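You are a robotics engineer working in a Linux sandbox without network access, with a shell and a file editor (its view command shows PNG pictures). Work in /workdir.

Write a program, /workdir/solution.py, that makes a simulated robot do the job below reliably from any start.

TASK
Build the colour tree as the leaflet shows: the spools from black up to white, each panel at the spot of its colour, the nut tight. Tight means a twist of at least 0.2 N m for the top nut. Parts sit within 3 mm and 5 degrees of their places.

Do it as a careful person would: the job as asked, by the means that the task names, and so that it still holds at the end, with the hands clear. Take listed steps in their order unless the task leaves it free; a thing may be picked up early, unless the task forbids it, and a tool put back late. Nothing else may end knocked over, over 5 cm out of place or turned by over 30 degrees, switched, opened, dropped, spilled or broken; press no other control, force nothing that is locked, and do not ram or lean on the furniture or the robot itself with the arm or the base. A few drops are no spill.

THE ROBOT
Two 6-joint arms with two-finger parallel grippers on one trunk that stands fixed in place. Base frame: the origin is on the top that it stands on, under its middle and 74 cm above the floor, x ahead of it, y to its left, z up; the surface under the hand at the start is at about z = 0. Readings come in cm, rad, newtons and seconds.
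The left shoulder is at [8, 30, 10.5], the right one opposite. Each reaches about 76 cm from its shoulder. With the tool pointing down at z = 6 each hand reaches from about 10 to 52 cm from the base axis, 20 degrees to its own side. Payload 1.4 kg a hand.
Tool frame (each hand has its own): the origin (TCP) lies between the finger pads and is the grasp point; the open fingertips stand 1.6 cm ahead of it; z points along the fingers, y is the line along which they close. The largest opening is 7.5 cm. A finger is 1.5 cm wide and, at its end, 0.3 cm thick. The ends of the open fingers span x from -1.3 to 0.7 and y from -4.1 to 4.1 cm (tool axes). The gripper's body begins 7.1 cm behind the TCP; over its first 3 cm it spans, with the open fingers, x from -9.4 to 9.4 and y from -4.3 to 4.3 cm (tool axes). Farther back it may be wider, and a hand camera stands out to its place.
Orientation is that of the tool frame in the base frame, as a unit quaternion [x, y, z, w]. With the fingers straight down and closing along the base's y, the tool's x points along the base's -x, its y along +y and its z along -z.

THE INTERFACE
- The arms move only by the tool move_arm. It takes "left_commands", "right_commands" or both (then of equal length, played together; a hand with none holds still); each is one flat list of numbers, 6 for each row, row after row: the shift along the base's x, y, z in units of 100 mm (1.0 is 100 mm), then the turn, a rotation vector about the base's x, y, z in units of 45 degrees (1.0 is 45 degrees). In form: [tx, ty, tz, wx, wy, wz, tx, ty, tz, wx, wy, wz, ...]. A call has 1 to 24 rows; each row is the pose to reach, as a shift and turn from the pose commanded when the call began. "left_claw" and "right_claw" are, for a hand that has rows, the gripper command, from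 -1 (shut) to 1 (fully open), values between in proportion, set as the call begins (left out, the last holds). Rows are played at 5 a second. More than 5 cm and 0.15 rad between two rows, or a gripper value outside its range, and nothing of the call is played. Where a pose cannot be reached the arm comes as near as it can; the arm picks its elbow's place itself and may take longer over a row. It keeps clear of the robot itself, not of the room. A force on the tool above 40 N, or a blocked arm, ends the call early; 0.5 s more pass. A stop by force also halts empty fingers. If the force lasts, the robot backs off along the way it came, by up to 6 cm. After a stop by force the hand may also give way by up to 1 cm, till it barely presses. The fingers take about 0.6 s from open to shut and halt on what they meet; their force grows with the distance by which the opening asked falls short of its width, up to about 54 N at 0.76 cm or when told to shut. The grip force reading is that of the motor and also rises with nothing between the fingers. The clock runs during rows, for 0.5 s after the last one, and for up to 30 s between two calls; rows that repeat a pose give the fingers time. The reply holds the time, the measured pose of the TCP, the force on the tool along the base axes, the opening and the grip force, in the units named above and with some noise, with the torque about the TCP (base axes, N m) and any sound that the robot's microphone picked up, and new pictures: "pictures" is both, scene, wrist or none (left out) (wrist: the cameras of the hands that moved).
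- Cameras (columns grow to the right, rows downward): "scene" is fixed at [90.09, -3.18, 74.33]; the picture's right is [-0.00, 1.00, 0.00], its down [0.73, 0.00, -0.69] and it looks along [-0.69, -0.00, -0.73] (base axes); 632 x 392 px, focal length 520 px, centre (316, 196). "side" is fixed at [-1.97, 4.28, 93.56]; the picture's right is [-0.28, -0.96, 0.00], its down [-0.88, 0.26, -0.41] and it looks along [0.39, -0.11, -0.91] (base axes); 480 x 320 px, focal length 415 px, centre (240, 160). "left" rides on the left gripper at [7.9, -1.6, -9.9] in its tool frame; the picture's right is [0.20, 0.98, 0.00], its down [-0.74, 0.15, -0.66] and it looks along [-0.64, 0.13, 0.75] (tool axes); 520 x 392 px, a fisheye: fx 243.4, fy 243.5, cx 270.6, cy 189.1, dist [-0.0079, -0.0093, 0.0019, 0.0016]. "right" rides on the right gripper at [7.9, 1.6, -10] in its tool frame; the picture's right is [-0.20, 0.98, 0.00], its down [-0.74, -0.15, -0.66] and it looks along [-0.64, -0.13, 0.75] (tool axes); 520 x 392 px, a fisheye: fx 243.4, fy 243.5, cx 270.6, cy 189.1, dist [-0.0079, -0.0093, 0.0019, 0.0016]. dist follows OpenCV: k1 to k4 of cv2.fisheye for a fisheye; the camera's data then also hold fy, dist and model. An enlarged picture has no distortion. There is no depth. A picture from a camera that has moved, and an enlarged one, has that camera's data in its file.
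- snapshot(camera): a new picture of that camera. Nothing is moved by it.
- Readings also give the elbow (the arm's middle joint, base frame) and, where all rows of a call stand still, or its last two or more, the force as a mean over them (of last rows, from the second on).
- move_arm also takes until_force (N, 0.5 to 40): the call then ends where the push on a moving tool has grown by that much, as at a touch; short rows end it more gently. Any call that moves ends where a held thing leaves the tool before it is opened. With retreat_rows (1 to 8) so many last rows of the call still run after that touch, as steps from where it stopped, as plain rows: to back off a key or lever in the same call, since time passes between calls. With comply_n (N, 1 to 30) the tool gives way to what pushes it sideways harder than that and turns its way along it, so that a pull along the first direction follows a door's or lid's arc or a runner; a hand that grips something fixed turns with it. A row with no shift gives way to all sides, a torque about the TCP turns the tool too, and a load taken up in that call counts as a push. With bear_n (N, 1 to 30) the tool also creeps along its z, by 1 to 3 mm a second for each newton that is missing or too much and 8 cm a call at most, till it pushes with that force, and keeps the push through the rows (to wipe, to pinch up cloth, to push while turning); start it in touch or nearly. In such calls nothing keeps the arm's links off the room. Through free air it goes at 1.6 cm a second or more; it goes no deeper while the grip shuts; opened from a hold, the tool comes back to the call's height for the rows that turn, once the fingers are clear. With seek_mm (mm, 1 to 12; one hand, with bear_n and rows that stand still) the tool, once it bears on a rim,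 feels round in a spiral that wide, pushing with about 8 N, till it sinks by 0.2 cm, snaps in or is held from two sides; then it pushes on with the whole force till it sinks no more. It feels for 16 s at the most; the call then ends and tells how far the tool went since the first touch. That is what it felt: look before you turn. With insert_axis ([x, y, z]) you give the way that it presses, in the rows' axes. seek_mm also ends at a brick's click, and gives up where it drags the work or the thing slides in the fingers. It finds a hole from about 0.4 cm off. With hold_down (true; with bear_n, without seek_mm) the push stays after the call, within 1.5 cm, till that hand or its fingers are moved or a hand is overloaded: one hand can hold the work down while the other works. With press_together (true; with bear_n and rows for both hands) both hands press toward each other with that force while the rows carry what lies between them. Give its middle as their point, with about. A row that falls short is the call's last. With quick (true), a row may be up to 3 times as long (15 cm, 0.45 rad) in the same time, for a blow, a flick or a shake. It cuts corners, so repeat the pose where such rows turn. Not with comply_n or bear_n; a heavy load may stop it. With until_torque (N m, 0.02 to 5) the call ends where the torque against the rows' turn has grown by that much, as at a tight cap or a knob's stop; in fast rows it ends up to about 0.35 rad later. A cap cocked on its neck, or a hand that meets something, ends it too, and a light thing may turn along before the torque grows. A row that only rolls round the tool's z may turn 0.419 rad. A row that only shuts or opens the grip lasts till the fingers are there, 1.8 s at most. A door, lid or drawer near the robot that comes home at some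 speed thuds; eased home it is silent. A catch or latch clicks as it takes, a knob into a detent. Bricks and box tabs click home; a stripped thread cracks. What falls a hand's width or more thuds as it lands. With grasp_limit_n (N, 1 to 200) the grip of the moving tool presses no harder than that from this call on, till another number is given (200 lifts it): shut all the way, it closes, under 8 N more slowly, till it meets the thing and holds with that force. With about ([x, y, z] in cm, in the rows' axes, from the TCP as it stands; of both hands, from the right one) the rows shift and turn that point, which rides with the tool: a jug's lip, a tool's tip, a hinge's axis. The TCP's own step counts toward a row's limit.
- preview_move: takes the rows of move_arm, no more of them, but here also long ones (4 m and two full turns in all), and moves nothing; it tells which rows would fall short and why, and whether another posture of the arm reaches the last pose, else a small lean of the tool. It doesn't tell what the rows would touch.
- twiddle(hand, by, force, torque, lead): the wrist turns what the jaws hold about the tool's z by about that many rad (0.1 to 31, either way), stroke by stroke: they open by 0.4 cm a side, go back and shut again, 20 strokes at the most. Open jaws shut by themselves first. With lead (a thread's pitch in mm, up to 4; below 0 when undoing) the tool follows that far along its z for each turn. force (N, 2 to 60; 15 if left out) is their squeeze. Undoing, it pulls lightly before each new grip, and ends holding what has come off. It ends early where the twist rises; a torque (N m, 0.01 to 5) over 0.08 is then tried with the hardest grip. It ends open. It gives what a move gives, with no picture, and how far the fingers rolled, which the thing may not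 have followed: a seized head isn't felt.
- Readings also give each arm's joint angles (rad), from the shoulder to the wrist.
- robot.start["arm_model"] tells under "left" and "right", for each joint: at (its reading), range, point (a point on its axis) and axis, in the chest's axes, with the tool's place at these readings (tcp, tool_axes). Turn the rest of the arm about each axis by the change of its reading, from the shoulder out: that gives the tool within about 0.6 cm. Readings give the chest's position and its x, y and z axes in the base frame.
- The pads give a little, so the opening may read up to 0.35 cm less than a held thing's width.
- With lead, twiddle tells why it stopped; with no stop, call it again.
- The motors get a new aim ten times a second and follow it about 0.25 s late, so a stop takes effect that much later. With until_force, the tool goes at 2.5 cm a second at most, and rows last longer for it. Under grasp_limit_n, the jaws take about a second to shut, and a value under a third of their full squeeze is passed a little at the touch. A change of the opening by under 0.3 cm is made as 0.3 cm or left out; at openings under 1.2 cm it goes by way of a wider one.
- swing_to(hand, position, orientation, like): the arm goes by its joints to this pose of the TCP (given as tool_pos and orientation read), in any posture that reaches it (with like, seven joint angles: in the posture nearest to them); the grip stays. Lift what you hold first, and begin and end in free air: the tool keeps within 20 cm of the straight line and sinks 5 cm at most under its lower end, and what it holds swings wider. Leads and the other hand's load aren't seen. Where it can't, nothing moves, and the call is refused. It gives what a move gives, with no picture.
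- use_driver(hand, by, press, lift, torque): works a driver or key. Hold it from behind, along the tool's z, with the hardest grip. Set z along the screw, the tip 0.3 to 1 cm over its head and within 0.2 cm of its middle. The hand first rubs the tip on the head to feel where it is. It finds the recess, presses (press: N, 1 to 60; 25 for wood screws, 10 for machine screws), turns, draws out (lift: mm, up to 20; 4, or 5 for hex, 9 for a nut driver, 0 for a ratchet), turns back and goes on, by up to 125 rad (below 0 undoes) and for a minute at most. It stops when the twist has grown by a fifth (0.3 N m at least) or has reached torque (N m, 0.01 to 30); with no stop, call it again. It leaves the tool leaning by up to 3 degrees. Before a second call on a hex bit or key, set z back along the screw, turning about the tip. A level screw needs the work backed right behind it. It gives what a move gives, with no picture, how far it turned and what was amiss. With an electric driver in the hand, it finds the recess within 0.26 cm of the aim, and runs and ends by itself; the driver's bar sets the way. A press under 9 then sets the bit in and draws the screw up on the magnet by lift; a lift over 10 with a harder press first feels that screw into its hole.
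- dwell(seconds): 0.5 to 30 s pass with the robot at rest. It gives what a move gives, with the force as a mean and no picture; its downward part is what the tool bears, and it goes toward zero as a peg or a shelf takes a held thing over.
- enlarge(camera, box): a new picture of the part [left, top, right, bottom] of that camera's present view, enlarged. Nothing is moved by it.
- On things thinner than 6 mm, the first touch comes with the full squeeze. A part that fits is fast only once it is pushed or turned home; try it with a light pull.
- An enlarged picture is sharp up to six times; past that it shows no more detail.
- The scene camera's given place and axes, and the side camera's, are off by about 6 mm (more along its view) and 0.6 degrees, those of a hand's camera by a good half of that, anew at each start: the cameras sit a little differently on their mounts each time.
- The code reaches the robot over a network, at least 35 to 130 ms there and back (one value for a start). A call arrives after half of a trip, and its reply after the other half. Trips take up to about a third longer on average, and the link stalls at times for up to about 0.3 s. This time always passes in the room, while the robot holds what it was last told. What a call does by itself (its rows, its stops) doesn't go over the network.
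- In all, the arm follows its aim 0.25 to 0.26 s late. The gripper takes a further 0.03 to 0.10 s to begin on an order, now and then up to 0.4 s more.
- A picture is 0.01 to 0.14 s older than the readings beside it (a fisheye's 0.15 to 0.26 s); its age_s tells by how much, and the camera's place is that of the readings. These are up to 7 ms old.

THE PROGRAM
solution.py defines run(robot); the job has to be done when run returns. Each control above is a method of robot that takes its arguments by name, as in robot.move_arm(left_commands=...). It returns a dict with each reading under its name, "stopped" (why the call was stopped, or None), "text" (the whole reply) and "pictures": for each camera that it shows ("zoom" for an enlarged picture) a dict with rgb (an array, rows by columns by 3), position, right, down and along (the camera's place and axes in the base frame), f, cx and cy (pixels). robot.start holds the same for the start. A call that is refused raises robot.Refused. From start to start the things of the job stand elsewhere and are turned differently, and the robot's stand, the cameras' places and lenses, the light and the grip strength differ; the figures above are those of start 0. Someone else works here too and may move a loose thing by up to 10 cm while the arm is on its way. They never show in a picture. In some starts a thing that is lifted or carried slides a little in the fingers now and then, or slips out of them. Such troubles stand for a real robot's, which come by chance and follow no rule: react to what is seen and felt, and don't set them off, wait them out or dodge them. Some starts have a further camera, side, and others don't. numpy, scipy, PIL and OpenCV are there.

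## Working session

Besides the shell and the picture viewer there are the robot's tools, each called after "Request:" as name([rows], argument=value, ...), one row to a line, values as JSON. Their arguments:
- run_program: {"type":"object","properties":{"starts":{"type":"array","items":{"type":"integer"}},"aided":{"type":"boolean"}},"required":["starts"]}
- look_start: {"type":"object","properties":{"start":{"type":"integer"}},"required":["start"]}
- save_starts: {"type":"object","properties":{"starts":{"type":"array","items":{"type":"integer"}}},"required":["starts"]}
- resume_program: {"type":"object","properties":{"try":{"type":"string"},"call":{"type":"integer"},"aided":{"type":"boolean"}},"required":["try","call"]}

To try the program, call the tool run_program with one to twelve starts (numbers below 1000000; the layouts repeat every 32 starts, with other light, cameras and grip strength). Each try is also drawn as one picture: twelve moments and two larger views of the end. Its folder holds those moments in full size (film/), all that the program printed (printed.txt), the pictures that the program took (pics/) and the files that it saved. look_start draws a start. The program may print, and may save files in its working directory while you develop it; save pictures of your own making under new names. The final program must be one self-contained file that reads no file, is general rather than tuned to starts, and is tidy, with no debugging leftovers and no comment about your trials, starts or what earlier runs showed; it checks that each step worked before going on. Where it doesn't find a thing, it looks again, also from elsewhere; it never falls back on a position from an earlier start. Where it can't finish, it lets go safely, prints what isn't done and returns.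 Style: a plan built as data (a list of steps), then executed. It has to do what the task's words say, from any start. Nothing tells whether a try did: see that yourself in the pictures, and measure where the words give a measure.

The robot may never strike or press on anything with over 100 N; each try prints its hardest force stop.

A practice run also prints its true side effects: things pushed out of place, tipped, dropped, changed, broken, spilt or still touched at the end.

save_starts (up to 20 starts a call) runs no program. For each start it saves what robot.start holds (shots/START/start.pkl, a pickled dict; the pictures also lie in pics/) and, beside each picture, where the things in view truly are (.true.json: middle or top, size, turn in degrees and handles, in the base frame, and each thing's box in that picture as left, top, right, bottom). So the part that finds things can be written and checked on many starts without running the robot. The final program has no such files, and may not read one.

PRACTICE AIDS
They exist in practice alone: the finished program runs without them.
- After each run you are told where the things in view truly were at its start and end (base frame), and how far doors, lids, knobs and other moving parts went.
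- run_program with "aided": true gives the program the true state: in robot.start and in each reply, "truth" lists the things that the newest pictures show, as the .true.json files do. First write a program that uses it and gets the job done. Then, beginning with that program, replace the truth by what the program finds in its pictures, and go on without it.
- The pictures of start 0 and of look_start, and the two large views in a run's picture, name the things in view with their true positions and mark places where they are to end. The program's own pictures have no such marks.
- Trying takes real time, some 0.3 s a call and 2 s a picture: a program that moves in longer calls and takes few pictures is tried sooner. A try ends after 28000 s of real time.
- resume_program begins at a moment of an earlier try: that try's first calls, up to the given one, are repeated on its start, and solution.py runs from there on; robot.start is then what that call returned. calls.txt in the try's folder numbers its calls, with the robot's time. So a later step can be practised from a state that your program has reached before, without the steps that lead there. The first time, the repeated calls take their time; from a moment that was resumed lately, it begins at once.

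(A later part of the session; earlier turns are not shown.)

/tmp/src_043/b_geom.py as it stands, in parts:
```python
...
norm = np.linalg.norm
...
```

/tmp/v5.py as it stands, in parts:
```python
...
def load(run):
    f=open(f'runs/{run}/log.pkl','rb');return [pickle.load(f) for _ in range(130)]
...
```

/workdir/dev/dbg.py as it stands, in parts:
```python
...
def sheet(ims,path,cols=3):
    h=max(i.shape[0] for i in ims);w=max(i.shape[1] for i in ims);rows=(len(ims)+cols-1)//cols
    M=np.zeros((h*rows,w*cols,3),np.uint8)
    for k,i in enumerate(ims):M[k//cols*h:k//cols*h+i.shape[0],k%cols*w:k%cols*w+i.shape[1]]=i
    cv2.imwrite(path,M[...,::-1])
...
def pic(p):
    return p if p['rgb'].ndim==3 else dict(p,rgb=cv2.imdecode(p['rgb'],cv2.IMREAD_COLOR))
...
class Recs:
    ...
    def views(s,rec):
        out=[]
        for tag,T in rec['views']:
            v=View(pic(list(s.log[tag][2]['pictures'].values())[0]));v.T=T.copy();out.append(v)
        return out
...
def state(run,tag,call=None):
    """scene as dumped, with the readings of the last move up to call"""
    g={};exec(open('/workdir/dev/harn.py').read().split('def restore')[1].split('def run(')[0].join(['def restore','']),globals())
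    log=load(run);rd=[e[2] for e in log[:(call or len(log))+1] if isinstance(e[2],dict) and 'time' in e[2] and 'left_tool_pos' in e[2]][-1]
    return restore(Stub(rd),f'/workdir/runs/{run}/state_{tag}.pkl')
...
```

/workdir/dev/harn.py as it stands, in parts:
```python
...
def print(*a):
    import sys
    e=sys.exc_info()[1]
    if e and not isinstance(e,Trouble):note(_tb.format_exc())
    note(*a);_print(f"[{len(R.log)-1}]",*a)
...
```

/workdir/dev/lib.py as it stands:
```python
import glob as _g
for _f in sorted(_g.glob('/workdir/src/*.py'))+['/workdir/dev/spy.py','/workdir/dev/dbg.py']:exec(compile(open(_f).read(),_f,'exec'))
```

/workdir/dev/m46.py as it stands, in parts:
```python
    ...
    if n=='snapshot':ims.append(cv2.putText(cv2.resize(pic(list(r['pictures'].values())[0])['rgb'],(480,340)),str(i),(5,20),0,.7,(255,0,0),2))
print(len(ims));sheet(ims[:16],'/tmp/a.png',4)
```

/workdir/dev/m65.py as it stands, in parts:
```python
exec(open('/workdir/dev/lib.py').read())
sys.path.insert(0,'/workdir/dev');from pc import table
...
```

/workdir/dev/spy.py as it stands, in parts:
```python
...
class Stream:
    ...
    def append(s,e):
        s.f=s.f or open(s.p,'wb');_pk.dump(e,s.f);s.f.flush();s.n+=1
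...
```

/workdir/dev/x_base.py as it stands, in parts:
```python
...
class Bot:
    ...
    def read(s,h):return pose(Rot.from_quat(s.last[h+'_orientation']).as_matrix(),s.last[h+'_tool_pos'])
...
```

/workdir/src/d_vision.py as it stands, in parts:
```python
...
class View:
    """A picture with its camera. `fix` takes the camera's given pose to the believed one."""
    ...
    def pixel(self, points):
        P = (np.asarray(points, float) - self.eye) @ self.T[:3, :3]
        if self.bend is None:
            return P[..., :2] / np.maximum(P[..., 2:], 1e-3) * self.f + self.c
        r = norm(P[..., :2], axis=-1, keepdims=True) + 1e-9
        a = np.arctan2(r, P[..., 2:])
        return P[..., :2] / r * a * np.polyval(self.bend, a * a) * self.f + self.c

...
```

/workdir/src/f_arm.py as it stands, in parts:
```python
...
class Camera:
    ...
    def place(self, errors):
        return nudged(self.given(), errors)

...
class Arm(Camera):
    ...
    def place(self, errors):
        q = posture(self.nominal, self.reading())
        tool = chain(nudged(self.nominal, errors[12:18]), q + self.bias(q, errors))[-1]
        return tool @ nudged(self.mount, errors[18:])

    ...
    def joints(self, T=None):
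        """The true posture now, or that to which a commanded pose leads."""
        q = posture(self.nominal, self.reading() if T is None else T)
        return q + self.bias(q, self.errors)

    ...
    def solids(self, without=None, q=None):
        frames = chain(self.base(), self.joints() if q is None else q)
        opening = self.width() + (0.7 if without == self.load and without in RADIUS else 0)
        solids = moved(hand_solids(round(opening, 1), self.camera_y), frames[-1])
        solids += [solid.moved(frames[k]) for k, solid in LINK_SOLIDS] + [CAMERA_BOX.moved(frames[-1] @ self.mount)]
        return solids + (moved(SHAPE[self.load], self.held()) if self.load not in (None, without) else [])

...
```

```bash
cd /workdir && export OMP_NUM_THREADS=1 OPENBLAS_NUM_THREADS=1 && cat > /tmp/t3.py <<'E'
exec(open('/workdir/dev/lib.py').read())
R=Recs('047_start314');P=np.array([28.3,30.3,0.4]);ims=[]
for rec in R.r:
    if rec['name']=='disc' and rec['call']<150 and norm(rec['T'][:2,3]-P[:2])<3:
        v=R.views(rec)[0];uv=v.pixel(P[None])[0];r=int(6*v.f[0]/norm(v.eye-P))
        im=cv2.getRectSubPix(v.rgb,(2*r,2*r),tuple(map(float,uv)));im=cv2.resize(im,(200,200),interpolation=cv2.INTER_CUBIC)
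        cv2.putText(im,f"{rec['call']} {rec['views'][0][0]} {rec['support']:.2f}",(2,14),0,.5,(255,255,0));ims.append(im)
        print(rec['call'],rec['views'][0][0],round(rec['support'],2),rec['T'][:3,3])
sheet(ims[:30],'/tmp/a.png',6)
E
python /tmp/t3.py; sed -n 1,20p runs/047_start314/notes.txt | cut -c1-200
```

```text
80 54 0.25 [28.15 32.7   2.23]
80 53 0.27 [29.22 32.52  2.57]
80 63 0.77 [28.81 30.16 -0.14]
80 60 0.66 [28.75 30.45  0.11]
96 54 0.25 [28.13 32.67  2.25]
96 53 0.23 [29.33 32.35  2.59]
96 50 0.3 [28.39 33.17  2.54]
96 63 0.76 [28.81 30.16 -0.14]
96 60 0.66 [28.74 30.45  0.11]
98 97 0.57 [28.46 30.14 -0.04]
98 97 0.57 [28.46 30.14 -0.04]
140 126 0.71 [28.68 30.27  0.06]
140 54 0.25 [28.1  32.62  2.29]
140 53 0.27 [29.08 32.34  2.71]
140 50 0.3 [28.28 33.02  2.71]
140 63 0.77 [28.81 30.16 -0.15]
142 142 0.21 [29.57 32.89  2.75]
142 141 0.6 [28.47 30.15 -0.04]
142 141 0.6 [28.47 30.15 -0.04]
[0] > raise the hands
[2] > find the parts
[98]  look ss 0.21/126 0.57/123 0.57/123 0.26/126 [-0.3 -0.1 -0. ] err[ 0.18 -0.15 -0.  ] tilt 0.0/0
[99]  look ss 0.28/125 [0. 0. 0.] err[ 30.13 -30.02  -0.  ] tilt 0.0/0
[100]  look ss 0.36/124 [0. 0. 0.] err[ 30.44 -24.96   0.  ] tilt 0.0/0
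[101]  look ss 0.32/124 [0. 0. 0.] err[ 18.52 -20.36   2.6 ] tilt 0.0/0
[102]  look ss 0.29/124 [0. 0. 0.] err[ 18.72 -20.45   2.6 ] tilt 0.0/0
[103]  look ss 0.29/124 [0. 0. 0.] err[ 18.93 -20.31   2.6 ] tilt 0.0/0
[104]  look ss 0.33/124 [0. 0. 0.] err[ 18.92 -20.66   2.6 ] tilt 0.0/0
[105]  look ss 0.31/118 [0. 0. 0.] err[ 19.33 -15.37   2.6 ] tilt 0.0/0
[106]  look ss 0.28/118 [0. 0. 0.] err[ 18.88 -15.16   2.61] tilt 0.0/0
[142]  look ss 0.21/126 0.60/123 0.60/123 0.23/123 [-0.2 -0.  -0. ] err[ 0.18 -0.15 -0.  ] tilt 0.0/0
[143]  look ss 0.37/124 [0. 0. 0.] err[ 30.41 -29.74   0.  ] tilt 0.0/0
[144]  look ss 0.34/124 [0. 0. 0.] err[ 19.09 -20.54   2.6 ] tilt 0.0/0
[145]  look ss 0.33/124 [0. 0. 0.] err[ 18.92 -20.41   2.6 ] tilt 0.0/0
[146]  look ss 0.35/124 [0. 0. 0.] err[ 19.16 -20.44   2.6 ] tilt 0.0/0
[147]  look ss 0.29/118 [0. 0. 0.] err[ 19.67 -15.68   2.6 ] tilt 0.0/0
[148]  look ss 0.34/124 [0. 0. 0.] err[ 18.94 -20.27   2.6 ] tilt 0.0/0
[149]  look ss 0.30/118 [0. 0. 0.] err[ 19.5  -15.52   2.6 ] tilt 0.0/0
[149] survey foot [ 0.3 -0.2] 0.5 red 0.2/-0 ora 0.4/-0 yel 0.5/0 gre 0.1/-0 blu 0.5/-0 pur 0.5/-1 bla 0.3 dar 0.4 mid 0.3 lig 0.3 whi 0.4 dis MISSING nut 0.4 base [[-1.0, 0.1], [-0.8, -0.1]] t 280
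```

View /tmp/a.png

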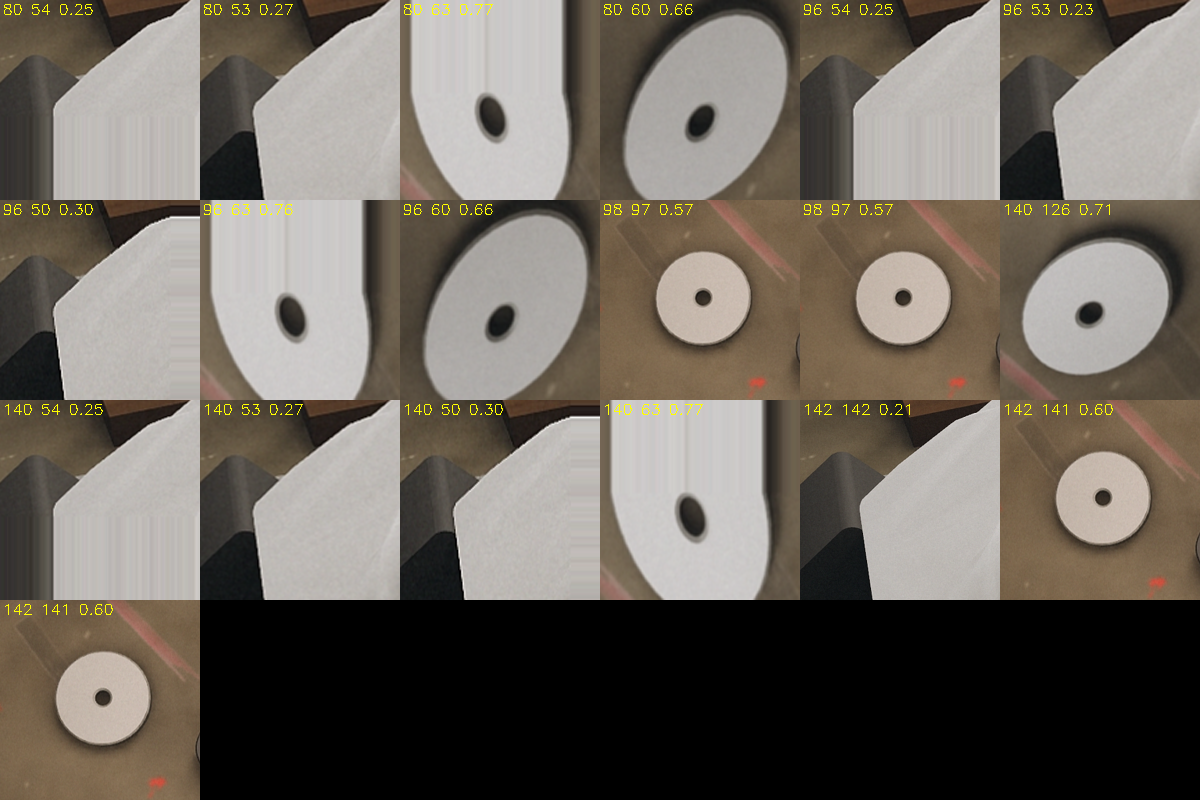

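```bash
cd /workdir && export OMP_NUM_THREADS=1 OPENBLAS_NUM_THREADS=1 && cat > /tmp/t4.py <<'E'
exec(open('/workdir/dev/lib.py').read())
run=sys.argv[1];L=load(run);ims=[]
for cam in ('side','scene'):
    i=[i for i,e in enumerate(L[:80]) if e[0]=='snapshot' and e[1]['camera']==cam]
    if not i:continue
    i=i[-1];sc=state(run,2,i);c=[c for c in sc.fixed if c.name==cam][0]
    v=View(pic(L[i][2]['pictures'][cam]));v.T=c.place(c.errors);print(i,v.eye,c.errors)
    im=cv2.resize(v.rgb,None,fx=2,fy=2,interpolation=cv2.INTER_CUBIC)
    for a in sc.arms:
        print(a.joints())
        for s in a.solids():
            h=cv2.convexHull(np.int32(2*v.pixel(s.corners)+.5));cv2.polylines(im,[h],True,(0,255,0),1)
    cv2.circle(im,tuple(np.int32(2*v.pixel([[28.3,30.3,0.4]])[0])),5,(255,0,0),-1)
    ims.append(im)
sheet(ims,'/tmp/a.png',1)
E
python /tmp/t4.py 047_start314
```

```text
37 [ 17.86  -2.6  138.65] [ 0.    0.   -0.    0.13 -0.16  0.3 ]
[ 0.51 -0.6   1.5   1.21  0.01 -0.  ]
[-0.51 -0.61  1.51  1.2  -0.   -0.02]
46 [-25.14 -44.25  61.16] [0. 0. 0. 0. 0. 0.]
[ 0.51 -0.6   1.5   1.21  0.01 -0.  ]
[-0.51 -0.61  1.51  1.2  -0.   -0.02]
```

View /tmp/a.png

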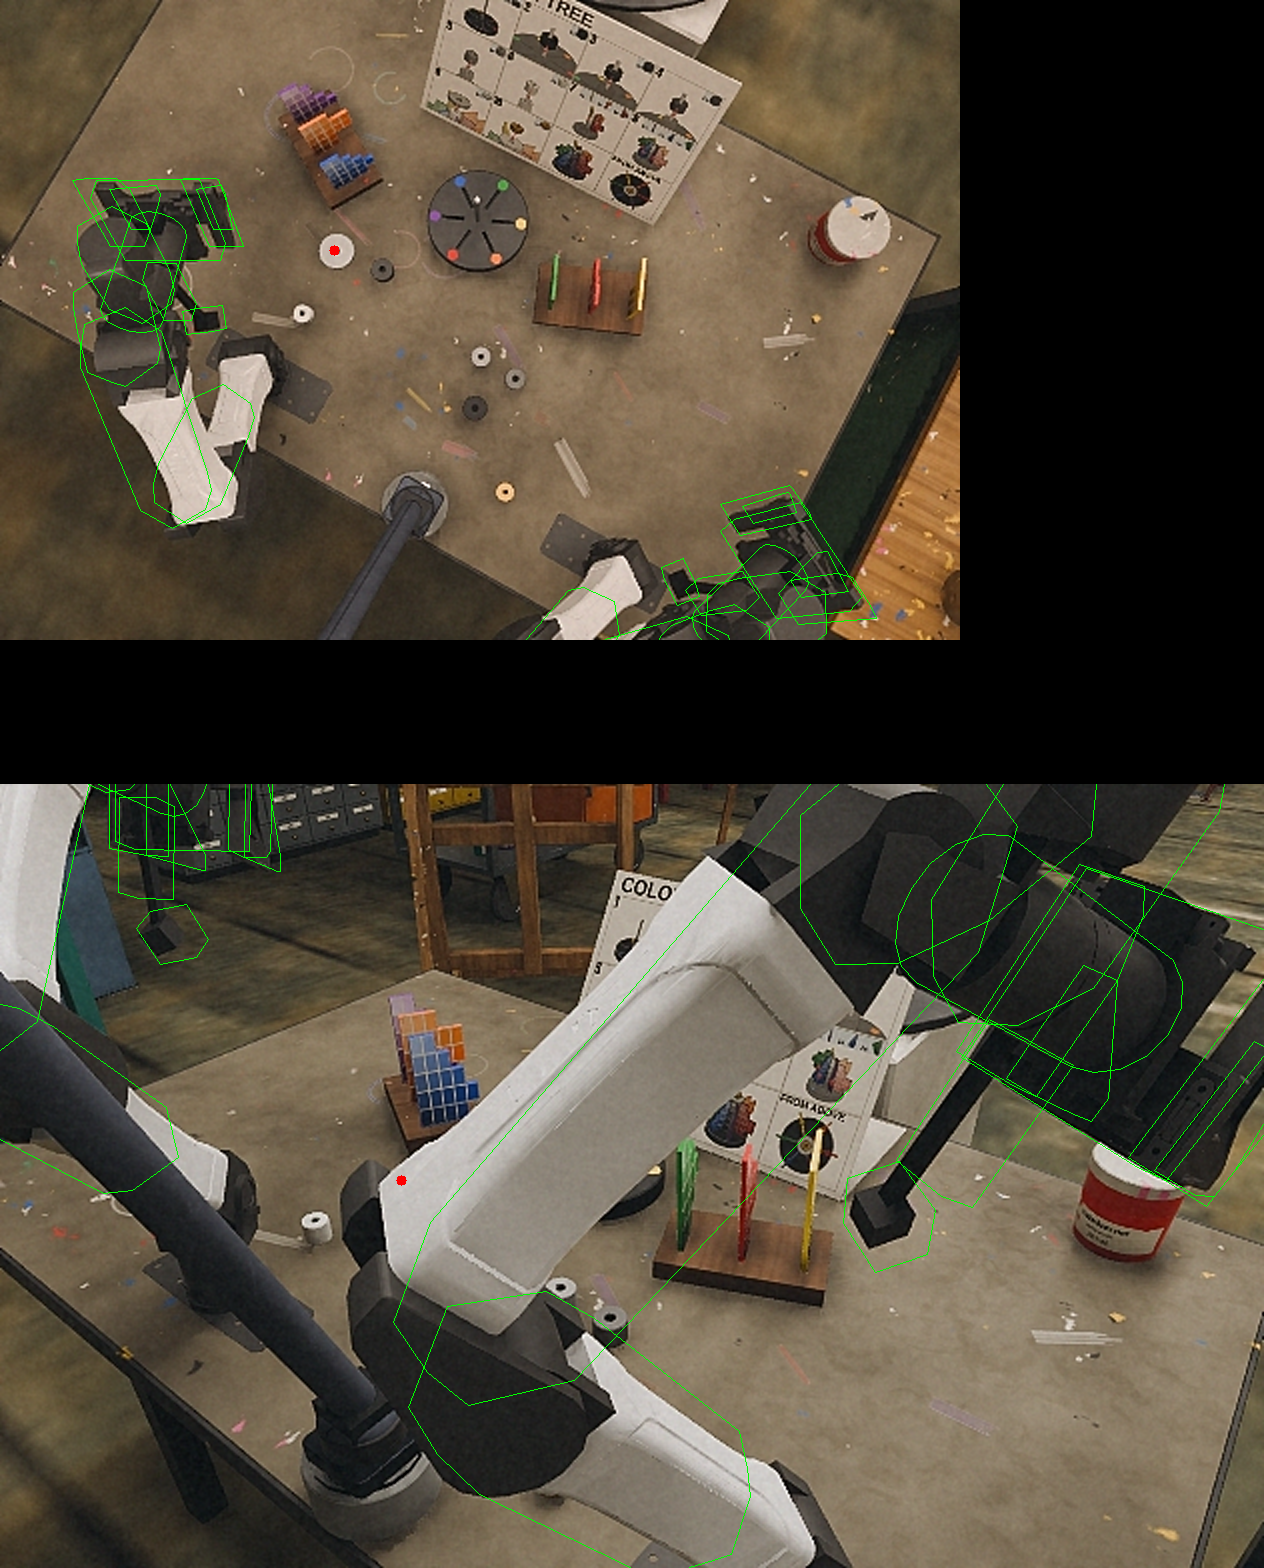

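```bash
cd /workdir && export OMP_NUM_THREADS=1 OPENBLAS_NUM_THREADS=1 && grep -n "\.solids(\|LINK_SOLIDS\|blockers(" src/*.py | cut -c1-170; awk '/> put the yellow/,/> put the orange/' runs/047_start314/notes.txt | grep -v "look ss.*tilt 0.0/0" | tail -22 | cut -c1-170; grep -h "sway" runs/04[27]_*/notes.txt | awk '{print $3}' | sort -n | uniq -c | awk '{printf "%s:%s ",$2,$1}'; for f in runs/047_*/notes.txt runs/042_*/notes.txt; do echo -n "$(echo $f | cut -d/ -f2) "; awk '/\] > put/&&/panel/{printf " | %s:",substr($5,1,3)} /\]   sway/{printf "%s ",$3} /sits .* False/{printf "F "} END{print ""}' $f; done
```

```text
src/c_kin.py:93:LINK_SOLIDS = [(frame, Solid([np.add(end, r * d) for end in (a, b) for d in BEVELS])) for frame, a, b, r in RODS]
src/f_arm.py:68:    def blockers(self, without=None):
src/f_arm.py:70:        return self.things(without) + [s for arm in self.arms for s in arm.solids(without)]
src/f_arm.py:110:        return np.mean(in_view & ~hidden(points, lens.eye, self.scene.blockers(name)))
src/f_arm.py:138:        found = fit(views, self.scene.tree(), foot, prior, self.scene.blockers('foot'))
src/f_arm.py:214:        solids += [solid.moved(frames[k]) for k, solid in LINK_SOLIDS] + [CAMERA_BOX.moved(frames[-1] @ self.mount)]
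src/f_arm.py:242:        return self.scene.things() + self.scene.other(self).solids() + self.scene.fixtures + [TABLE]
src/f_arm.py:360:        solids = scene.things() + scene.other(self).solids() + [TABLE]
src/g_grasp.py:252:            other = giver.solids(colour, posture(giver.base(), places[j] @ given))
src/h_skills.py:15:    return agree(sightings, model_of(name), T, own, cameras[0].scene.blockers(name))
src/h_skills.py:22:    found = fit(views, model_of(name), helped.T, arm.doubt(helped.T) + helped.cov, arm.scene.blockers(name))
src/h_skills.py:48:    solids = arm.scene.things(name) + arm.scene.other(arm).solids(name)
src/h_skills.py:78:    found = agree(sightings, model_of(name), T, cov, scene.blockers(name))
src/h_skills.py:120:        if len(Samples(camera.aimed(), model, T, scene.blockers()).uv) > 10:
src/h_skills.py:123:            told.append(fit(views, model, T, camera.doubt(T) + own, scene.blockers()).support > 0.5)
src/i_survey.py:6:    return Survey(view, [solid for arm in camera.scene.arms for solid in arm.solids()])
src/i_survey.py:39:                T, _, found = refine(views, scene.tree(), guess, own, camera.doubt(guess), scene.blockers('foot'))
[529]   tap lag -0.07 Fz 2 [-0.02  0.22 -0.63]
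[537]   sway 0.24 true (2, np.float64(0.28)) w 3.0 0.79/521 0.49/197 0.53/246 0.84/27
[546]   sway 0.22 true (2, np.float64(0.28)) w 3.0 0.79/521 0.48/197 0.52/244 0.85/30
[555]   sway 0.19 true (2, np.float64(0.28)) w 3.0 0.79/532 0.47/193 0.52/242 0.79/30
[564]   sway 0.19 true (2, np.float64(0.28)) w 3.0 0.79/532 0.46/187 0.53/242 0.73/30
[573]   sway 0.19 true (2, np.float64(0.28)) w 3.0 0.80/531 0.47/187 0.53/242 0.79/33
[582]   sway 0.17 true (1, np.float64(0.28)) w 3.0 0.79/530 0.47/187 0.50/246 0.76/33
[591]   sway 0.19 true (2, np.float64(0.28)) w 3.0 0.79/505 0.47/197 0.51/248 0.84/30
[600]   sway 0.2 true (2, np.float64(0.28)) w 3.0 0.79/526 0.47/183 0.50/244 0.74/33
[612]  sits yellow False 0.73/511 0.87/207 0.52/239 0.73/441 0.54/292 0.75/158 [0.05 0.06 0.03] [ 3.8 -0.  -0.2]
[620]  look l 0.67/296 [0.1 0.2 0. ] err[ 0.2  -0.12  0.15] tilt 4.7/3 yaw 0.1
[624]  loc l 0.60/56 [ 0.3  0.2 -0.1] err[0.49 0.05 0.09] tilt 5.0/3 yaw 0.9
[627] Trouble with "put the yellow panel in its slot": something is in the way of the left hand
[627] regain
[794] survey foot [ 0.3 -0.2] 0.5 red 0.3/0 ora 0.3/-0 yel 0.3/0 gre 0.3/-0 blu 0.4/-0 pur 0.5/-1 dis MISSING nut 0.5 base [[-1.3, 0.2], [-1.1, -0.1]] t 1189
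[801]  sits yellow False 0.78/441 0.80/406 0.66/444 0.76/174 [-0.01  0.06  0.05] [ 3.6  0.1 -0.2]
[808]  look l 0.80/254 [ 0.3  0.1 -0.1] err[ 0.48 -0.05  0.12] tilt 3.1/3 yaw -1.4
[810]  look ss 0.75/67 [-0.3 -0.2 -0. ] err[ 0.23 -0.19  0.08] tilt 3.3/3 yaw -0.3
[812]  loc l 0.73/38 [-0.2 -0.1 -0.1] err[ 0.28 -0.14  0.06] tilt 3.3/3 yaw 0.2
[822]   sway 0 true (0, np.float64(0.1)) w 1.81 0.76/212 0.00/0
[833]  sits yellow True 0.76/546 0.76/469 0.70/441 0.75/194 [-0.05  0.05  0.04] [0.3 0.2 0.1]
[833] > put the orange panel in its slot
-0.36:4 -0.35:2 -0.34:1 -0.32:1 -0.28:1 -0.23:1 -0.2:1 -0.18:1 -0.17:2 -0.16:1 -0.15:2 -0.14:1 -0.13:1 -0.11:1 -0.08:2 -0.07:2 -0.06:2 -0.05:4 -0.04:5 -0.03:4 -0.02:9 -0.01:11 -0.0:4 0:14 0.0:3 0.01:3 0.02:12 0.03:5 0.04:9 0.05:1 0.08:2 0.13:1 0.14:1 0.17:1 0.19:6 0.2:1 0.22:1 0.23:3 0.24:2 0.25:1 0.26:1 0.3:1 0.31:1 0.33:3 0.34:6 0.36:4 0.37:4 0.38:3 047_start26  | yel:-0.03  | ora:0.04  | red:0.05  | pur:-0.34 0.38 0.02  | blu:0 F F  | gre:-0.01 F F F 0.24 0.25 0.23 -0.36 -0.14 F F 
047_start307  | yel:0.0  | ora:0  | red:-0.04  | pur:-0.04  | blu:-0.03  | gre:0.03 
047_start312  | yel:0.02  | ora:-0.11  | red:0.04  | pur:-0.02  | blu:-0.08  | gre:-0.16 0.34 -0.04 
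047_start313  | yel:0.08  | ora:-0.02  | red:0.13  | pur:
047_start314  | yel:0.24 0.22 0.19 0.19 0.19 0.17 0.19 0.2 F F 0  | ora:0.02  | red:0.36 0.36 -0.02  | pur:-0.01  | blu:0  | gre:-0.02 
047_start346  | yel:-0.07  | ora:-0.0  | red:0.04  | pur:0.04  | blu:0 F F  | gre:0 F 0 F 0 F F F 0.37 -0.0 
042_start167  | yel:0.02  | ora:0.36 -0.17 -0.36 -0.36 -0.28 0.36 0.0  | red:-0.01  | pur:-0.01  | blu:-0.01  | gre:0.04 
042_start168  | ora:-0.36 0  | red:0.04  | pur:0  | blu:0.37 -0.18 0.01  | gre:-0.06  | yel:0.03 F 0.23 0.31 -0.05 
042_start175  | yel:-0.15  | ora:0.03  | red:-0.07  | pur:-0.03  | blu:0.03  | gre:0.08 
042_start224  | yel:-0.01  | ora:0.04  | red:0.23 0.02  | pur:-0.04  | blu:-0.08  | gre:
042_start226  | yel:-0.02  | ora:0.03  | red:-0.02  | pur:-0.04  | blu:-0.01  | gre:-0.02 
042_start229  | yel:-0.01  | ora:0.0  | red:0.02  | pur:0.01  | blu:0.04  | gre:0.02 
042_start230  | yel:0.3 0.01  | ora:-0.01  | red:-0.06  | pur:0.02  | blu:0.02  | gre:-0.23 -0.35 -0.35 0.37 0.14 
042_start233  | yel:-0.03  | ora:0.04  | red:0  | pur:-0.01  | blu:0.02  | gre:-0.02 
042_start236  | yel:-0.02  | ora:-0.05  | red:0.37 -0.2 -0.13  | pur:-0.32 0.26 -0.17 0  | blu:0  | gre:0.34 0.34 0.34 0.34 0.34 0.33 0.33 0.33 F -0.05 
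042_start237  | yel:-0.0  | ora:-0.05  | red:0.02  | pur:0.02  | blu:0 F 0.19 0.38 0.38 0.19 -0.0  | gre:-0.01 F -0.15 
```

```bash
cd /workdir && ls && wc -l src/*.py && cat build.sh && cat dev/ed.py && nproc
```

```text
build.sh
dev
mont.py
pics
runs
shots
solution.py
src
start0
    18 src/a_head.py
   289 src/b_geom.py
   144 src/c_kin.py
   347 src/d_vision.py
   203 src/e_find.py
   408 src/f_arm.py
   310 src/g_grasp.py
   485 src/h_skills.py
   135 src/i_survey.py
   173 src/j_plan.py
  2512 total
#!/bin/bash
# build.sh            -> final program
# build.sh dev/exp.py -> program + spy + experiment
cd /workdir
if [ -z "$1" ]; then cat src/*.py > solution.py; else cat src/*.py dev/spy.py "$@" > solution.py; fi
python3 -c "import ast;ast.parse(open('solution.py').read())"
def sub(p,a,b):
    p='/workdir/'+(p if '/' in p else 'src/'+p);s=open(p).read();assert s.count(a)==1,(p,a,s.count(a));open(p,'w').write(s.replace(a,b))
def app(p,b):
    open('/workdir/src/'+p,'a').write(b)
2
```

```bash
cd /workdir && cat src/a_head.py src/b_geom.py src/c_kin.py
```

```text
"""Builds the colour tree: five spools, six panels, the top disc and the nut.

Lengths are in cm and poses are 4x4 matrices in the base frame. The heavy foot is the
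reference: each hand finds its own true pose from pictures of it, and a part is steered
to its place by what the hand's camera sees of both.
"""
import collections
import contextlib
import functools
import itertools

import cv2
import numpy as np
from scipy.ndimage import find_objects, maximum_filter, minimum_filter1d
from scipy.optimize import linear_sum_assignment
from scipy.spatial import ConvexHull
from scipy.spatial.transform import Rotation


# ---------------------------------------------------------------- geometry

X, Y, Z = np.eye(3)
DEG = np.pi / 180
norm = np.linalg.norm


def rx(a):
    c, s = np.cos(a), np.sin(a)
    return np.array([[1, 0, 0], [0, c, -s], [0, s, c]])


def ry(a):
    c, s = np.cos(a), np.sin(a)
    return np.array([[c, 0, s], [0, 1, 0], [-s, 0, c]])


def rz(a):
    c, s = np.cos(a), np.sin(a)
    return np.array([[c, -s, 0], [s, c, 0], [0, 0, 1]])


def pose(p=(0, 0, 0), R=np.eye(3)):
    """A frame at p with the axes R, or a stack of such frames."""
    T = np.zeros(np.broadcast_shapes(np.shape(p)[:-1], np.shape(R)[:-2]) + (4, 4))
    T[..., :3, :3], T[..., :3, 3], T[..., 3, 3] = R, p, 1
    return T


def inv(T):
    return pose(-T[:3, :3].T @ T[:3, 3], T[:3, :3].T)


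def at(T, points):
    """The points, given in the frame T; for a stack of frames, a stack of results."""
    origin = T[..., None, :3, 3] if T.ndim > 2 else T[:3, 3]
    return np.asarray(points, float) @ T[..., :3, :3].swapaxes(-1, -2) + origin


def unit(v):
    return v / (norm(v, axis=-1, keepdims=True) + 1e-12)


def wrap(a):
    return (a + np.pi) % (2 * np.pi) - np.pi


def heading(v):
    return np.arctan2(v[1], v[0])


def turn(w):
    return cv2.Rodrigues(np.asarray(w, float))[0]


def rotvec(R):
    return Rotation.from_matrix(R).as_rotvec()


def lean(T):
    return np.arccos(np.clip(T[2, 2], -1, 1))


def shifted(T, d):
    return pose(d) @ T


def nudged(T, d):
    """T turned about its own origin by d[:3] and shifted by d[3:]."""
    return pose(T[:3, 3] + d[3:], turn(d[:3]) @ T[:3, :3])


def gap(A, B):
    """The nudge that takes B to A."""
    return np.r_[rotvec(A[:3, :3] @ B[:3, :3].T), A[:3, 3] - B[:3, 3]]


def between(A, B, shift, angle):
    """Evenly spaced poses after A and up to B, no farther apart than given."""
    way = gap(B, A)
    count = int(max(norm(way[3:]) / shift, norm(way[:3]) / angle)) + 1
    return np.array([nudged(A, way * k / count) for k in range(1, count + 1)])


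def swung(T, w, centre):
    R = turn(w)
    return pose(centre - R @ centre, R) @ T


def doubt(T, shift=0.0, tilt=0.0, pivot=None, axes=np.eye(3)):
    """Covariance of a nudge of T: shifts along the axes, and turns about them at pivot."""
    arm = T[:3, 3] - (T[:3, 3] if pivot is None else pivot)
    turns = (axes * tilt).T
    rows = np.r_[np.c_[turns, np.cross(turns, arm)], np.c_[np.zeros((3, 3)), (axes * shift).T]]
    return rows.T @ rows + 1e-10 * np.eye(6)


def carried(cov, A, B):
    """The doubt about B that comes of a doubt about A, if the two move as one."""
    M = np.eye(6)
    M[3:, :3] = np.cross(np.eye(3), B[:3, 3] - A[:3, 3]).T
    return M @ cov @ M.T


BEVELS = unit(np.array([d for d in itertools.product((-1, 0, 1), repeat=3) if 0 < np.abs(d).sum() < 3]))


class Solid:
    """A convex body, given by its corners."""

    def __init__(self, corners, planes=None):
        self.corners = np.array(corners, float)
        if planes is None:
            normals = np.unique(np.r_[ConvexHull(self.corners).equations[:, :3], BEVELS].round(4), axis=0)
            planes = np.c_[normals, -(self.corners @ normals.T).max(0)]
        self.planes = planes
        self.centre = self.corners.mean(0)
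        self.radius = norm(self.corners - self.centre, axis=1).max()

    def moved(self, T):
        return Solid(at(T, self.corners), self.planes @ inv(T))

    def distance(self, points):
        return (self.planes[:, :3] @ points.T + self.planes[:, 3:]).max(0)

    def hides(self, points, eye):
        rate = self.planes[:, :3] @ (eye - points).T
        rate[np.abs(rate) < 1e-9] = 1e-9
        t = -(self.planes[:, :3] @ points.T + self.planes[:, 3:]) / rate
        return np.where(rate < 0, t, 0).max(0).clip(0) < np.where(rate > 0, t, 1).min(0).clip(None, 1)


def box(low, high):
    return Solid(list(itertools.product(*zip(low, high))))


def drum(radius, z0, z1, x=0.0, y=0.0):
    return Solid([(x + radius * np.cos(a), y + radius * np.sin(a), z)
                  for a in np.arange(16) * np.pi / 8 for z in (z0, z1)])


def moved(solids, T):
    return [solid.moved(T) for solid in solids]


def hidden(points, eye, solids, slack=0.12):
    """Which of the points lie behind any of the solids."""
    ends = points + unit(eye - points) * slack
    middle = ends.mean(0)
    spread = norm(ends - middle, axis=1).max()
    out = np.zeros(len(points), bool)
    for solid in solids:
        share = np.clip((solid.centre - eye) @ (middle - eye) / norm(middle - eye) ** 2, 0, 1)
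        between = norm(eye + share * (middle - eye) - solid.centre) < solid.radius + spread
        if between and solid.distance(eye[None])[0] > 1.5:
            out |= solid.hides(ends, eye)
    return out


def clearance(points, radii, solids, enough=4.0):
    """For each set of balls (..., n, 3), its least distance from the solids."""
    flat = points.reshape(-1, 3)
    radii = np.broadcast_to(radii, points.shape[:-1]).ravel()
    least = np.full(len(flat), enough)
    low, high = flat.min(0), flat.max(0)
    for solid in solids:
        reach = solid.radius + enough
        if norm(solid.centre - solid.centre.clip(low, high)) < reach + radii.max():
            d = flat - solid.centre
            near = np.flatnonzero(np.einsum('ij,ij->i', d, d) < (reach + radii) ** 2)
            least[near] = np.minimum(least[near], solid.distance(flat[near]) - radii[near])
    return least.reshape(points.shape[:-1]).min(-1)


# ---------------------------------------------------------------- the parts

COLOURS = ('red', 'orange', 'yellow', 'green', 'blue', 'purple')
# Each colour's hue, how far that may vary, and the least strength that it has on a panel.
TINT = dict(red=(6, 13, 0.38), orange=(22, 12, 0.53), yellow=(43, 14, 0.48),
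            green=(122, 40, 0.24), blue=(218, 30, 0.3), purple=(285, 42, 0.16))
CELLS = dict(red=(3, 5, 5, 3, 2), orange=(3, 3, 5, 5, 3), yellow=(3, 3, 3, 4, 5),
             green=(3, 4, 5, 4, 2), blue=(4, 5, 4, 3, 2), purple=(5, 4, 3, 3, 2))
CELL_W, CELL_H, TAB_W, TAB_H, THICK = 1.5, 2.4, 3.5, 1.5, 0.5
# Each cell of a panel has a pale border this wide.
BORDER = 0.1
SPOOLS = ('black', 'dark grey', 'middle grey', 'light grey', 'white')
RADIUS = dict(zip(SPOOLS, (1.9, 1.775, 1.65, 1.525, 1.4)), disc=2.8, nut=1.4)
HEIGHT = dict(dict.fromkeys(SPOOLS, 2.4), disc=0.8, nut=1.7)
# The outline (radius, height) of each turned part, from the mouth of its bore below to that above.
PROFILE = {name: [(0.57, 0), (r - 0.1, 0), (r, 0.1), (r, h - 0.1), (r - 0.1, h), (0.57, h)]
           for name, r, h in zip(RADIUS, RADIUS.values(), HEIGHT.values())}
COLLAR_R, COLLAR_H = 0.8, 0.6
PROFILE['nut'] = [(0.48, 0), (COLLAR_R, 0), (COLLAR_R, COLLAR_H), (1.33, COLLAR_H), (1.4, 0.67), (1.4, 1.63),
                  (1.33, 1.7), (0.48, 1.7)]
# The tilts (degrees) at which a turned part comes to rest.
RESTS = dict(dict.fromkeys(SPOOLS, (0, 90)), disc=(0,), nut=(0, 50, 90, 180))
FOOT_R, FOOT_H, SPOT_AT, SPOT_R = 8.0, 2.6, 6.83, 0.8
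SLOT_AT, SLOT_L, SLOT_W, SLOT_FLOOR = 3.91, 3.6, 0.56, 1.08
ROD_R, ROD_TOP = 0.4, 16.3
SEAT = dict(zip(HEIGHT, itertools.accumulate(HEIGHT.values(), initial=FOOT_H)))


def panel_boxes(colour):
    """A panel as boxes (low, high). Origin: middle of the tab's end; x outward, z up."""
    x0, y = -TAB_W / 2, THICK / 2
    boxes = [((x0, -y, 0), (-x0, y, TAB_H))]
    row = 0
    for cells, run in itertools.groupby(CELLS[colour]):
        top = row + len(list(run))
        boxes.append(((x0, -y, TAB_H + row * CELL_H), (x0 + cells * CELL_W, y, TAB_H + top * CELL_H)))
        row = top
    return np.array(boxes)


def panel_outline(colour):
    """The corners (x, z) of a panel, anticlockwise."""
    corners = [(-TAB_W / 2, 0)]
    for low, high in panel_boxes(colour):
        corners += [(high[0], low[2]), (high[0], high[2])]
    return np.array(corners + [(-TAB_W / 2, corners[-1][1]), (-TAB_W / 2, TAB_H)])


def slot_pose(foot, colour):
    R = rz(COLOURS.index(colour) * np.pi / 3)
    return foot @ pose(R @ [SLOT_AT, 0, SLOT_FLOOR], R)


SHAPE = {name: [drum(RADIUS[name], 0, HEIGHT[name])] for name in RADIUS}
SHAPE.update({colour: [box(*b) for b in panel_boxes(colour)] for colour in COLOURS})
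SHAPE['nut'] = [drum(COLLAR_R, 0, COLLAR_H), drum(RADIUS['nut'], COLLAR_H, HEIGHT['nut'])]
SHAPE['foot'] = [drum(FOOT_R, 0, FOOT_H), drum(ROD_R, FOOT_H, ROD_TOP)]
STAND_FLOOR, STAND_TOP = 0.6, 2.2


def stands_with(slots):
    """The stands as a piece about each slot, which reaches halfway to the next slot or a little beyond the last."""
    pieces = []
    for T in slots:
        ys = [y for x, y, _ in at(inv(T), [S[:3, 3] for S in slots]) if np.hypot(x, y) < 8]
        low, high = max(min(ys), -0.9) - 2.3, min(max(ys), 0.9) + 2.3
        pieces.append(box((-4, low, 0), (5.5, high, STAND_TOP)).moved(pose(T[:3, 3] * (1, 1, 0), rz(heading(T[:3, 0])))))
    return pieces


def floor_under(points, solids):
    """The height of what lies below each point: the table, or one of the low ones among the solids."""
    flat = np.reshape(points, (-1, 3)) * (1, 1, 0)
    floor = np.zeros(len(flat))
    for solid in solids:
        top = solid.corners[:, 2].max()
        if top < 3:
            floor = np.maximum(floor, top * (solid.distance(flat + solid.centre * Z) < 0))
    return floor.reshape(np.shape(points)[:-1])


def corners(name, T):
    return at(T, np.concatenate([solid.corners for solid in SHAPE[name]]))


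def middle_of(name):
    return np.array([2, 0, 7.0]) if name in COLOURS else (HEIGHT[name] + COLLAR_H * (name == 'nut')) / 2 * Z


def standing(T):
    return bool(lean(T) < 20 * DEG)


def tipped(T):
    return bool(abs(T[2, 2]) < 0.8)


def straightened(T):
    """A standing part's pose once the fingers have set it upright."""
    return pose(at(T, 0.8 * Z) - 0.8 * Z, rz(heading(T[:3, 0]))) if standing(T) else T


def grounded(name, R):
    """The pose of a part with the axes R that touches the table, with its middle over the origin."""
    T = pose(-R @ middle_of(name), R)
    return shifted(T, -corners(name, T)[:, 2].min() * Z)


def resting_doubt(name, T, shift):
    if name in COLOURS and standing(T):
        return doubt(T, [shift, shift, 0.1], np.radians([3, 1, 7]), axes=T[:3, :3])
    if name in COLOURS:
        return doubt(T, [shift, shift, 0.3], np.radians([4, 4, 4]), at(T, middle_of(name)))
    return doubt(T, [shift, shift, 0.03], np.radians([0.1, 0.1, 8 if tipped(T) else 0.1]), at(T, middle_of(name)))


# ---------------------------------------------------------------- the robot's shape and reach

BASES = dict(left=(6, 30, 10.5), right=(6, -30, 10.5))
UPPER_ARM, FOREARM, FOREARM_BEND, WRIST_LINK = 26.4, 25.225, 0.2402, 7.4
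WRIST = np.array([-4.4, 0, -16.63])
LINKS = ((0, 0, 0), (2, 0, 0), (0, 0, UPPER_ARM), ry(-FOREARM_BEND) @ Z * FOREARM, (0, 0, WRIST_LINK), (0, 0, 0))
AXES = (2, 1, 1, 1, 0, 2)
LOW = np.array([-2.58, -1.535, 0.035, -1.535, -1.535, -2.059])
HIGH = np.array([2.58, 2.059, 3.054, 1.535, 1.535, 2.059])
LEVERS = np.array([40, 45, 38, 28, 22, 14])
FULL_OPENING, FINGERTIP = 7.5, 1.6
# Cuts through a finger in the tool frame: z, least x, greatest x, thickness.
FINGER = np.array([(-6.5, -10, 0.8, 4), (-5.3, -9, 0.8, 3.2), (-4, -6, 0.8, 2.2), (-2, -4, 0.8, 1.2),
                   (0, -2.2, 0.75, 0.6), (FINGERTIP, -0.8, 0.7, 0.3)])


def chain(base, q):
    """The frames of the six links and of the tool, for one posture or a stack of them."""
    q = np.asarray(q, float)
    frames = [base]
    for joint, (axis, link) in enumerate(zip(AXES, LINKS)):
        a, b = (axis + 1) % 3, (axis + 2) % 3
        T = np.tile(pose(link), q.shape[:-1] + (1, 1))
        T[..., a, a] = T[..., b, b] = np.cos(q[..., joint])
        T[..., b, a] = np.sin(q[..., joint])
        T[..., a, b] = -T[..., b, a]
        frames.append(frames[-1] @ T)
    return frames[1:] + [frames[-1] @ pose(-WRIST)]


def posture(base, T):
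    """The joint angles for a tool pose, or a stack of them; too far a pose gets a straight elbow."""
    T = inv(base) @ T
    R, w = T[..., :3, :3], T[..., :3, :3] @ WRIST + T[..., :3, 3]
    yaw = np.arctan2(w[..., 1], w[..., 0])
    c, s = np.cos(yaw)[..., None], np.sin(yaw)[..., None]
    ahead, beside = c * R[..., 0, :] + s * R[..., 1, :], c * R[..., 1, :] - s * R[..., 0, :]
    pitch = np.arctan2(ahead[..., 2], R[..., 2, 2])
    r = np.hypot(w[..., 0], w[..., 1]) - LINKS[1][0] - WRIST_LINK * np.sin(pitch)
    z = w[..., 2] - WRIST_LINK * np.cos(pitch)
    elbow = np.arccos(np.clip((r * r + z * z - UPPER_ARM ** 2 - FOREARM ** 2) / (2 * UPPER_ARM * FOREARM), -1, 1))
    shoulder = np.arctan2(r, z) - np.arctan2(FOREARM * np.sin(elbow), UPPER_ARM + FOREARM * np.cos(elbow))
    elbow = elbow + FOREARM_BEND
    return np.stack([yaw, shoulder, elbow, wrap(pitch - shoulder - elbow),
                     -np.arcsin(beside[..., 2].clip(-1, 1)), np.arctan2(beside[..., 0], beside[..., 1])], -1)


def beads(a, b, radius):
    """Balls (x, y, z, radius) that fill the rod from a to b."""
    n = int(norm(np.subtract(b, a)) / (1.3 * radius)) + 2
    return np.c_[np.linspace(a, b, n), np.full(n, radius)]


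@functools.lru_cache
def hand_balls(opening, camera_y):
    balls = [beads((-4.4, 0, -11), (-4.4, 0, -18), 3.2), beads((0, 0, -12), (6.5, camera_y, -11.5), 1.1),
             [(8.3, camera_y, -10.5, 2.0)]]
    balls += [beads((x, -4.2, -7.3), (x, 4.2, -7.3), 1.7) for x in (-8.2, -5.6, -3, -0.6)]
    for z in (1.3, 0.7, 0, -0.8, -1.6, -2.5, -3.6, -5.1):
        x0, x1, thick = (np.interp(z, FINGER[:, 0], FINGER[:, k]) for k in (1, 2, 3))
        r = max(0.3, thick / 2)
        for y in np.array([-0.5, 0.5]) * (opening + thick):
            balls.append(beads((x0 + r, y, z), (x1 - r, y, z), r))
    return np.concatenate(balls)


@functools.lru_cache
def hand_solids(opening, camera_y):
    solids = [Solid([(x, side * (opening / 2 + y), z) for z, x0, x1, thick in cuts
                     for x in (x0, x1) for y in (0, thick)])
              for side in (-1, 1) for cuts in (FINGER[:3], FINGER[2:])]
    return solids + [box((-9.5, -5.5, -8.6), (0.8, 5.5, -6)), drum(3, -20, -8.6, x=-4.4),
                     box((-1.5, -1.6, -13.2), (6, 1.6, -10.8))]


@functools.lru_cache
def load_balls(name):
    if name in COLOURS:
        r = THICK / 2
        return np.concatenate([beads((x, 0, low[2] + r), (x, 0, high[2] - r), 0.6) * [1, 1, 1, r / 0.6]
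                               for low, high in panel_boxes(name) for x in np.linspace(low[0] + r, high[0] - r, 7)])
    rim = [(RADIUS[name] - 0.5) * rz(a) @ X for a in np.arange(12) * np.pi / 6] + [0 * X]
    return np.concatenate([beads(p + 0.4 * Z, p + (HEIGHT[name] - 0.4) * Z, 0.55) for p in rim])


CAMERA_BOX = box((-1.7, -1.7, -3), (1.7, 1.7, -0.2))
# The links as rods: frame, one end, other end, radius.
RODS = ((1, (0, 0, 13), (0, 0, UPPER_ARM), 4.5), (2, (-4, 0, 3), LINKS[3], 4.2), (3, (0, 0, 0), (-4, 0, 2), 3.8),
        (3, (-7.3, 0, WRIST_LINK), (0, 0, WRIST_LINK), 3.6))
LINK_BALLS = [(frame, beads(a, b, r)) for frame, a, b, r in RODS]
LINK_SOLIDS = [(frame, Solid([np.add(end, r * d) for end in (a, b) for d in BEVELS])) for frame, a, b, r in RODS]
TABLE = box((-60, -120, -10), (120, 120, 0))
# The space that the arms stay out of while they do not know what stands on the table: all but that at their feet.
UNKNOWN = [box((24, -90, 0), (70, 90, 16)), *(box((0, y, 0), (24, y1, 16)) for y, y1 in ((-90, -48), (-12, 12), (48, 90))),
           box((0, -90, 0), (24, 90, 5))]
# The mast and the arms' feet.
FIXTURES = [drum(4.8, 0, 7), drum(2.6, 7, 90), *(drum(5, 0, z + 3, x, y) for x, y, z in BASES.values())]
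# About where the robot's controller, going by its readings, does not let an arm go.
KEEP_OUT = [drum(9, 0, 14, -3), *(drum(8.5, 0, 14, 3.6, y) for _, y, _ in BASES.values())]


def leaflet_zone(left, right):
    """The space beyond the work in which the leaflet leans back."""
    return Solid([(x, y, z) for x, z in ((50, 0), (57, 28), (90, 28), (90, 0)) for y in (left, right)])


def plan_path(start, goal, free, low, high, rounds=400):
    """Postures from start to goal whose straight links are all free, or None."""
    rng = np.random.default_rng(1)

    def link(a, b):
        n = int(np.abs((b - a) * LEVERS).sum() / 1.5) + 2
        return all(free(np.linspace(a, b, k)[1:]).all() for k in (min(n, 6), n))

    def branch(tree, index):
        return [] if index is None else branch(tree, tree[index][1]) + [tree[index][0]]

    def nearest(tree, q):
        return int(np.argmin([norm((node - q) * LEVERS) for node, _ in tree]))

    if link(start, goal):
        return [start, goal]
    trees = [(start, None)], [(goal, None)]
    for round_ in range(rounds):
        own, other = trees if round_ % 2 else trees[::-1]
        raised = own[0][0] - np.array([0, 1, rng.uniform(-1, 1), 0, 0, 0]) * rng.uniform(0.1, 0.7)
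        wish = np.clip(raised if round_ < 30 else rng.uniform(low, high), low, high)
        i = 0 if round_ < 30 else nearest(own, wish)
        way = wish - own[i][0]
        new = own[i][0] + way * min(1, rng.uniform(5, 40) / norm(way * LEVERS + 1e-9))
        if link(own[i][0], new):
            own.append((new, i))
            j = nearest(other, new)
            if link(new, other[j][0]):
                path = branch(own, len(own) - 1) + branch(other, j)[::-1]
                path = path if own is trees[0] else path[::-1]
                short = [0]
                while short[-1] < len(path) - 1:
                    i = short[-1]
                    short.append(next((k for k in range(len(path) - 1, i + 1, -1) if link(path[i], path[k])), i + 1))
                return [path[k] for k in short]
    return None
```

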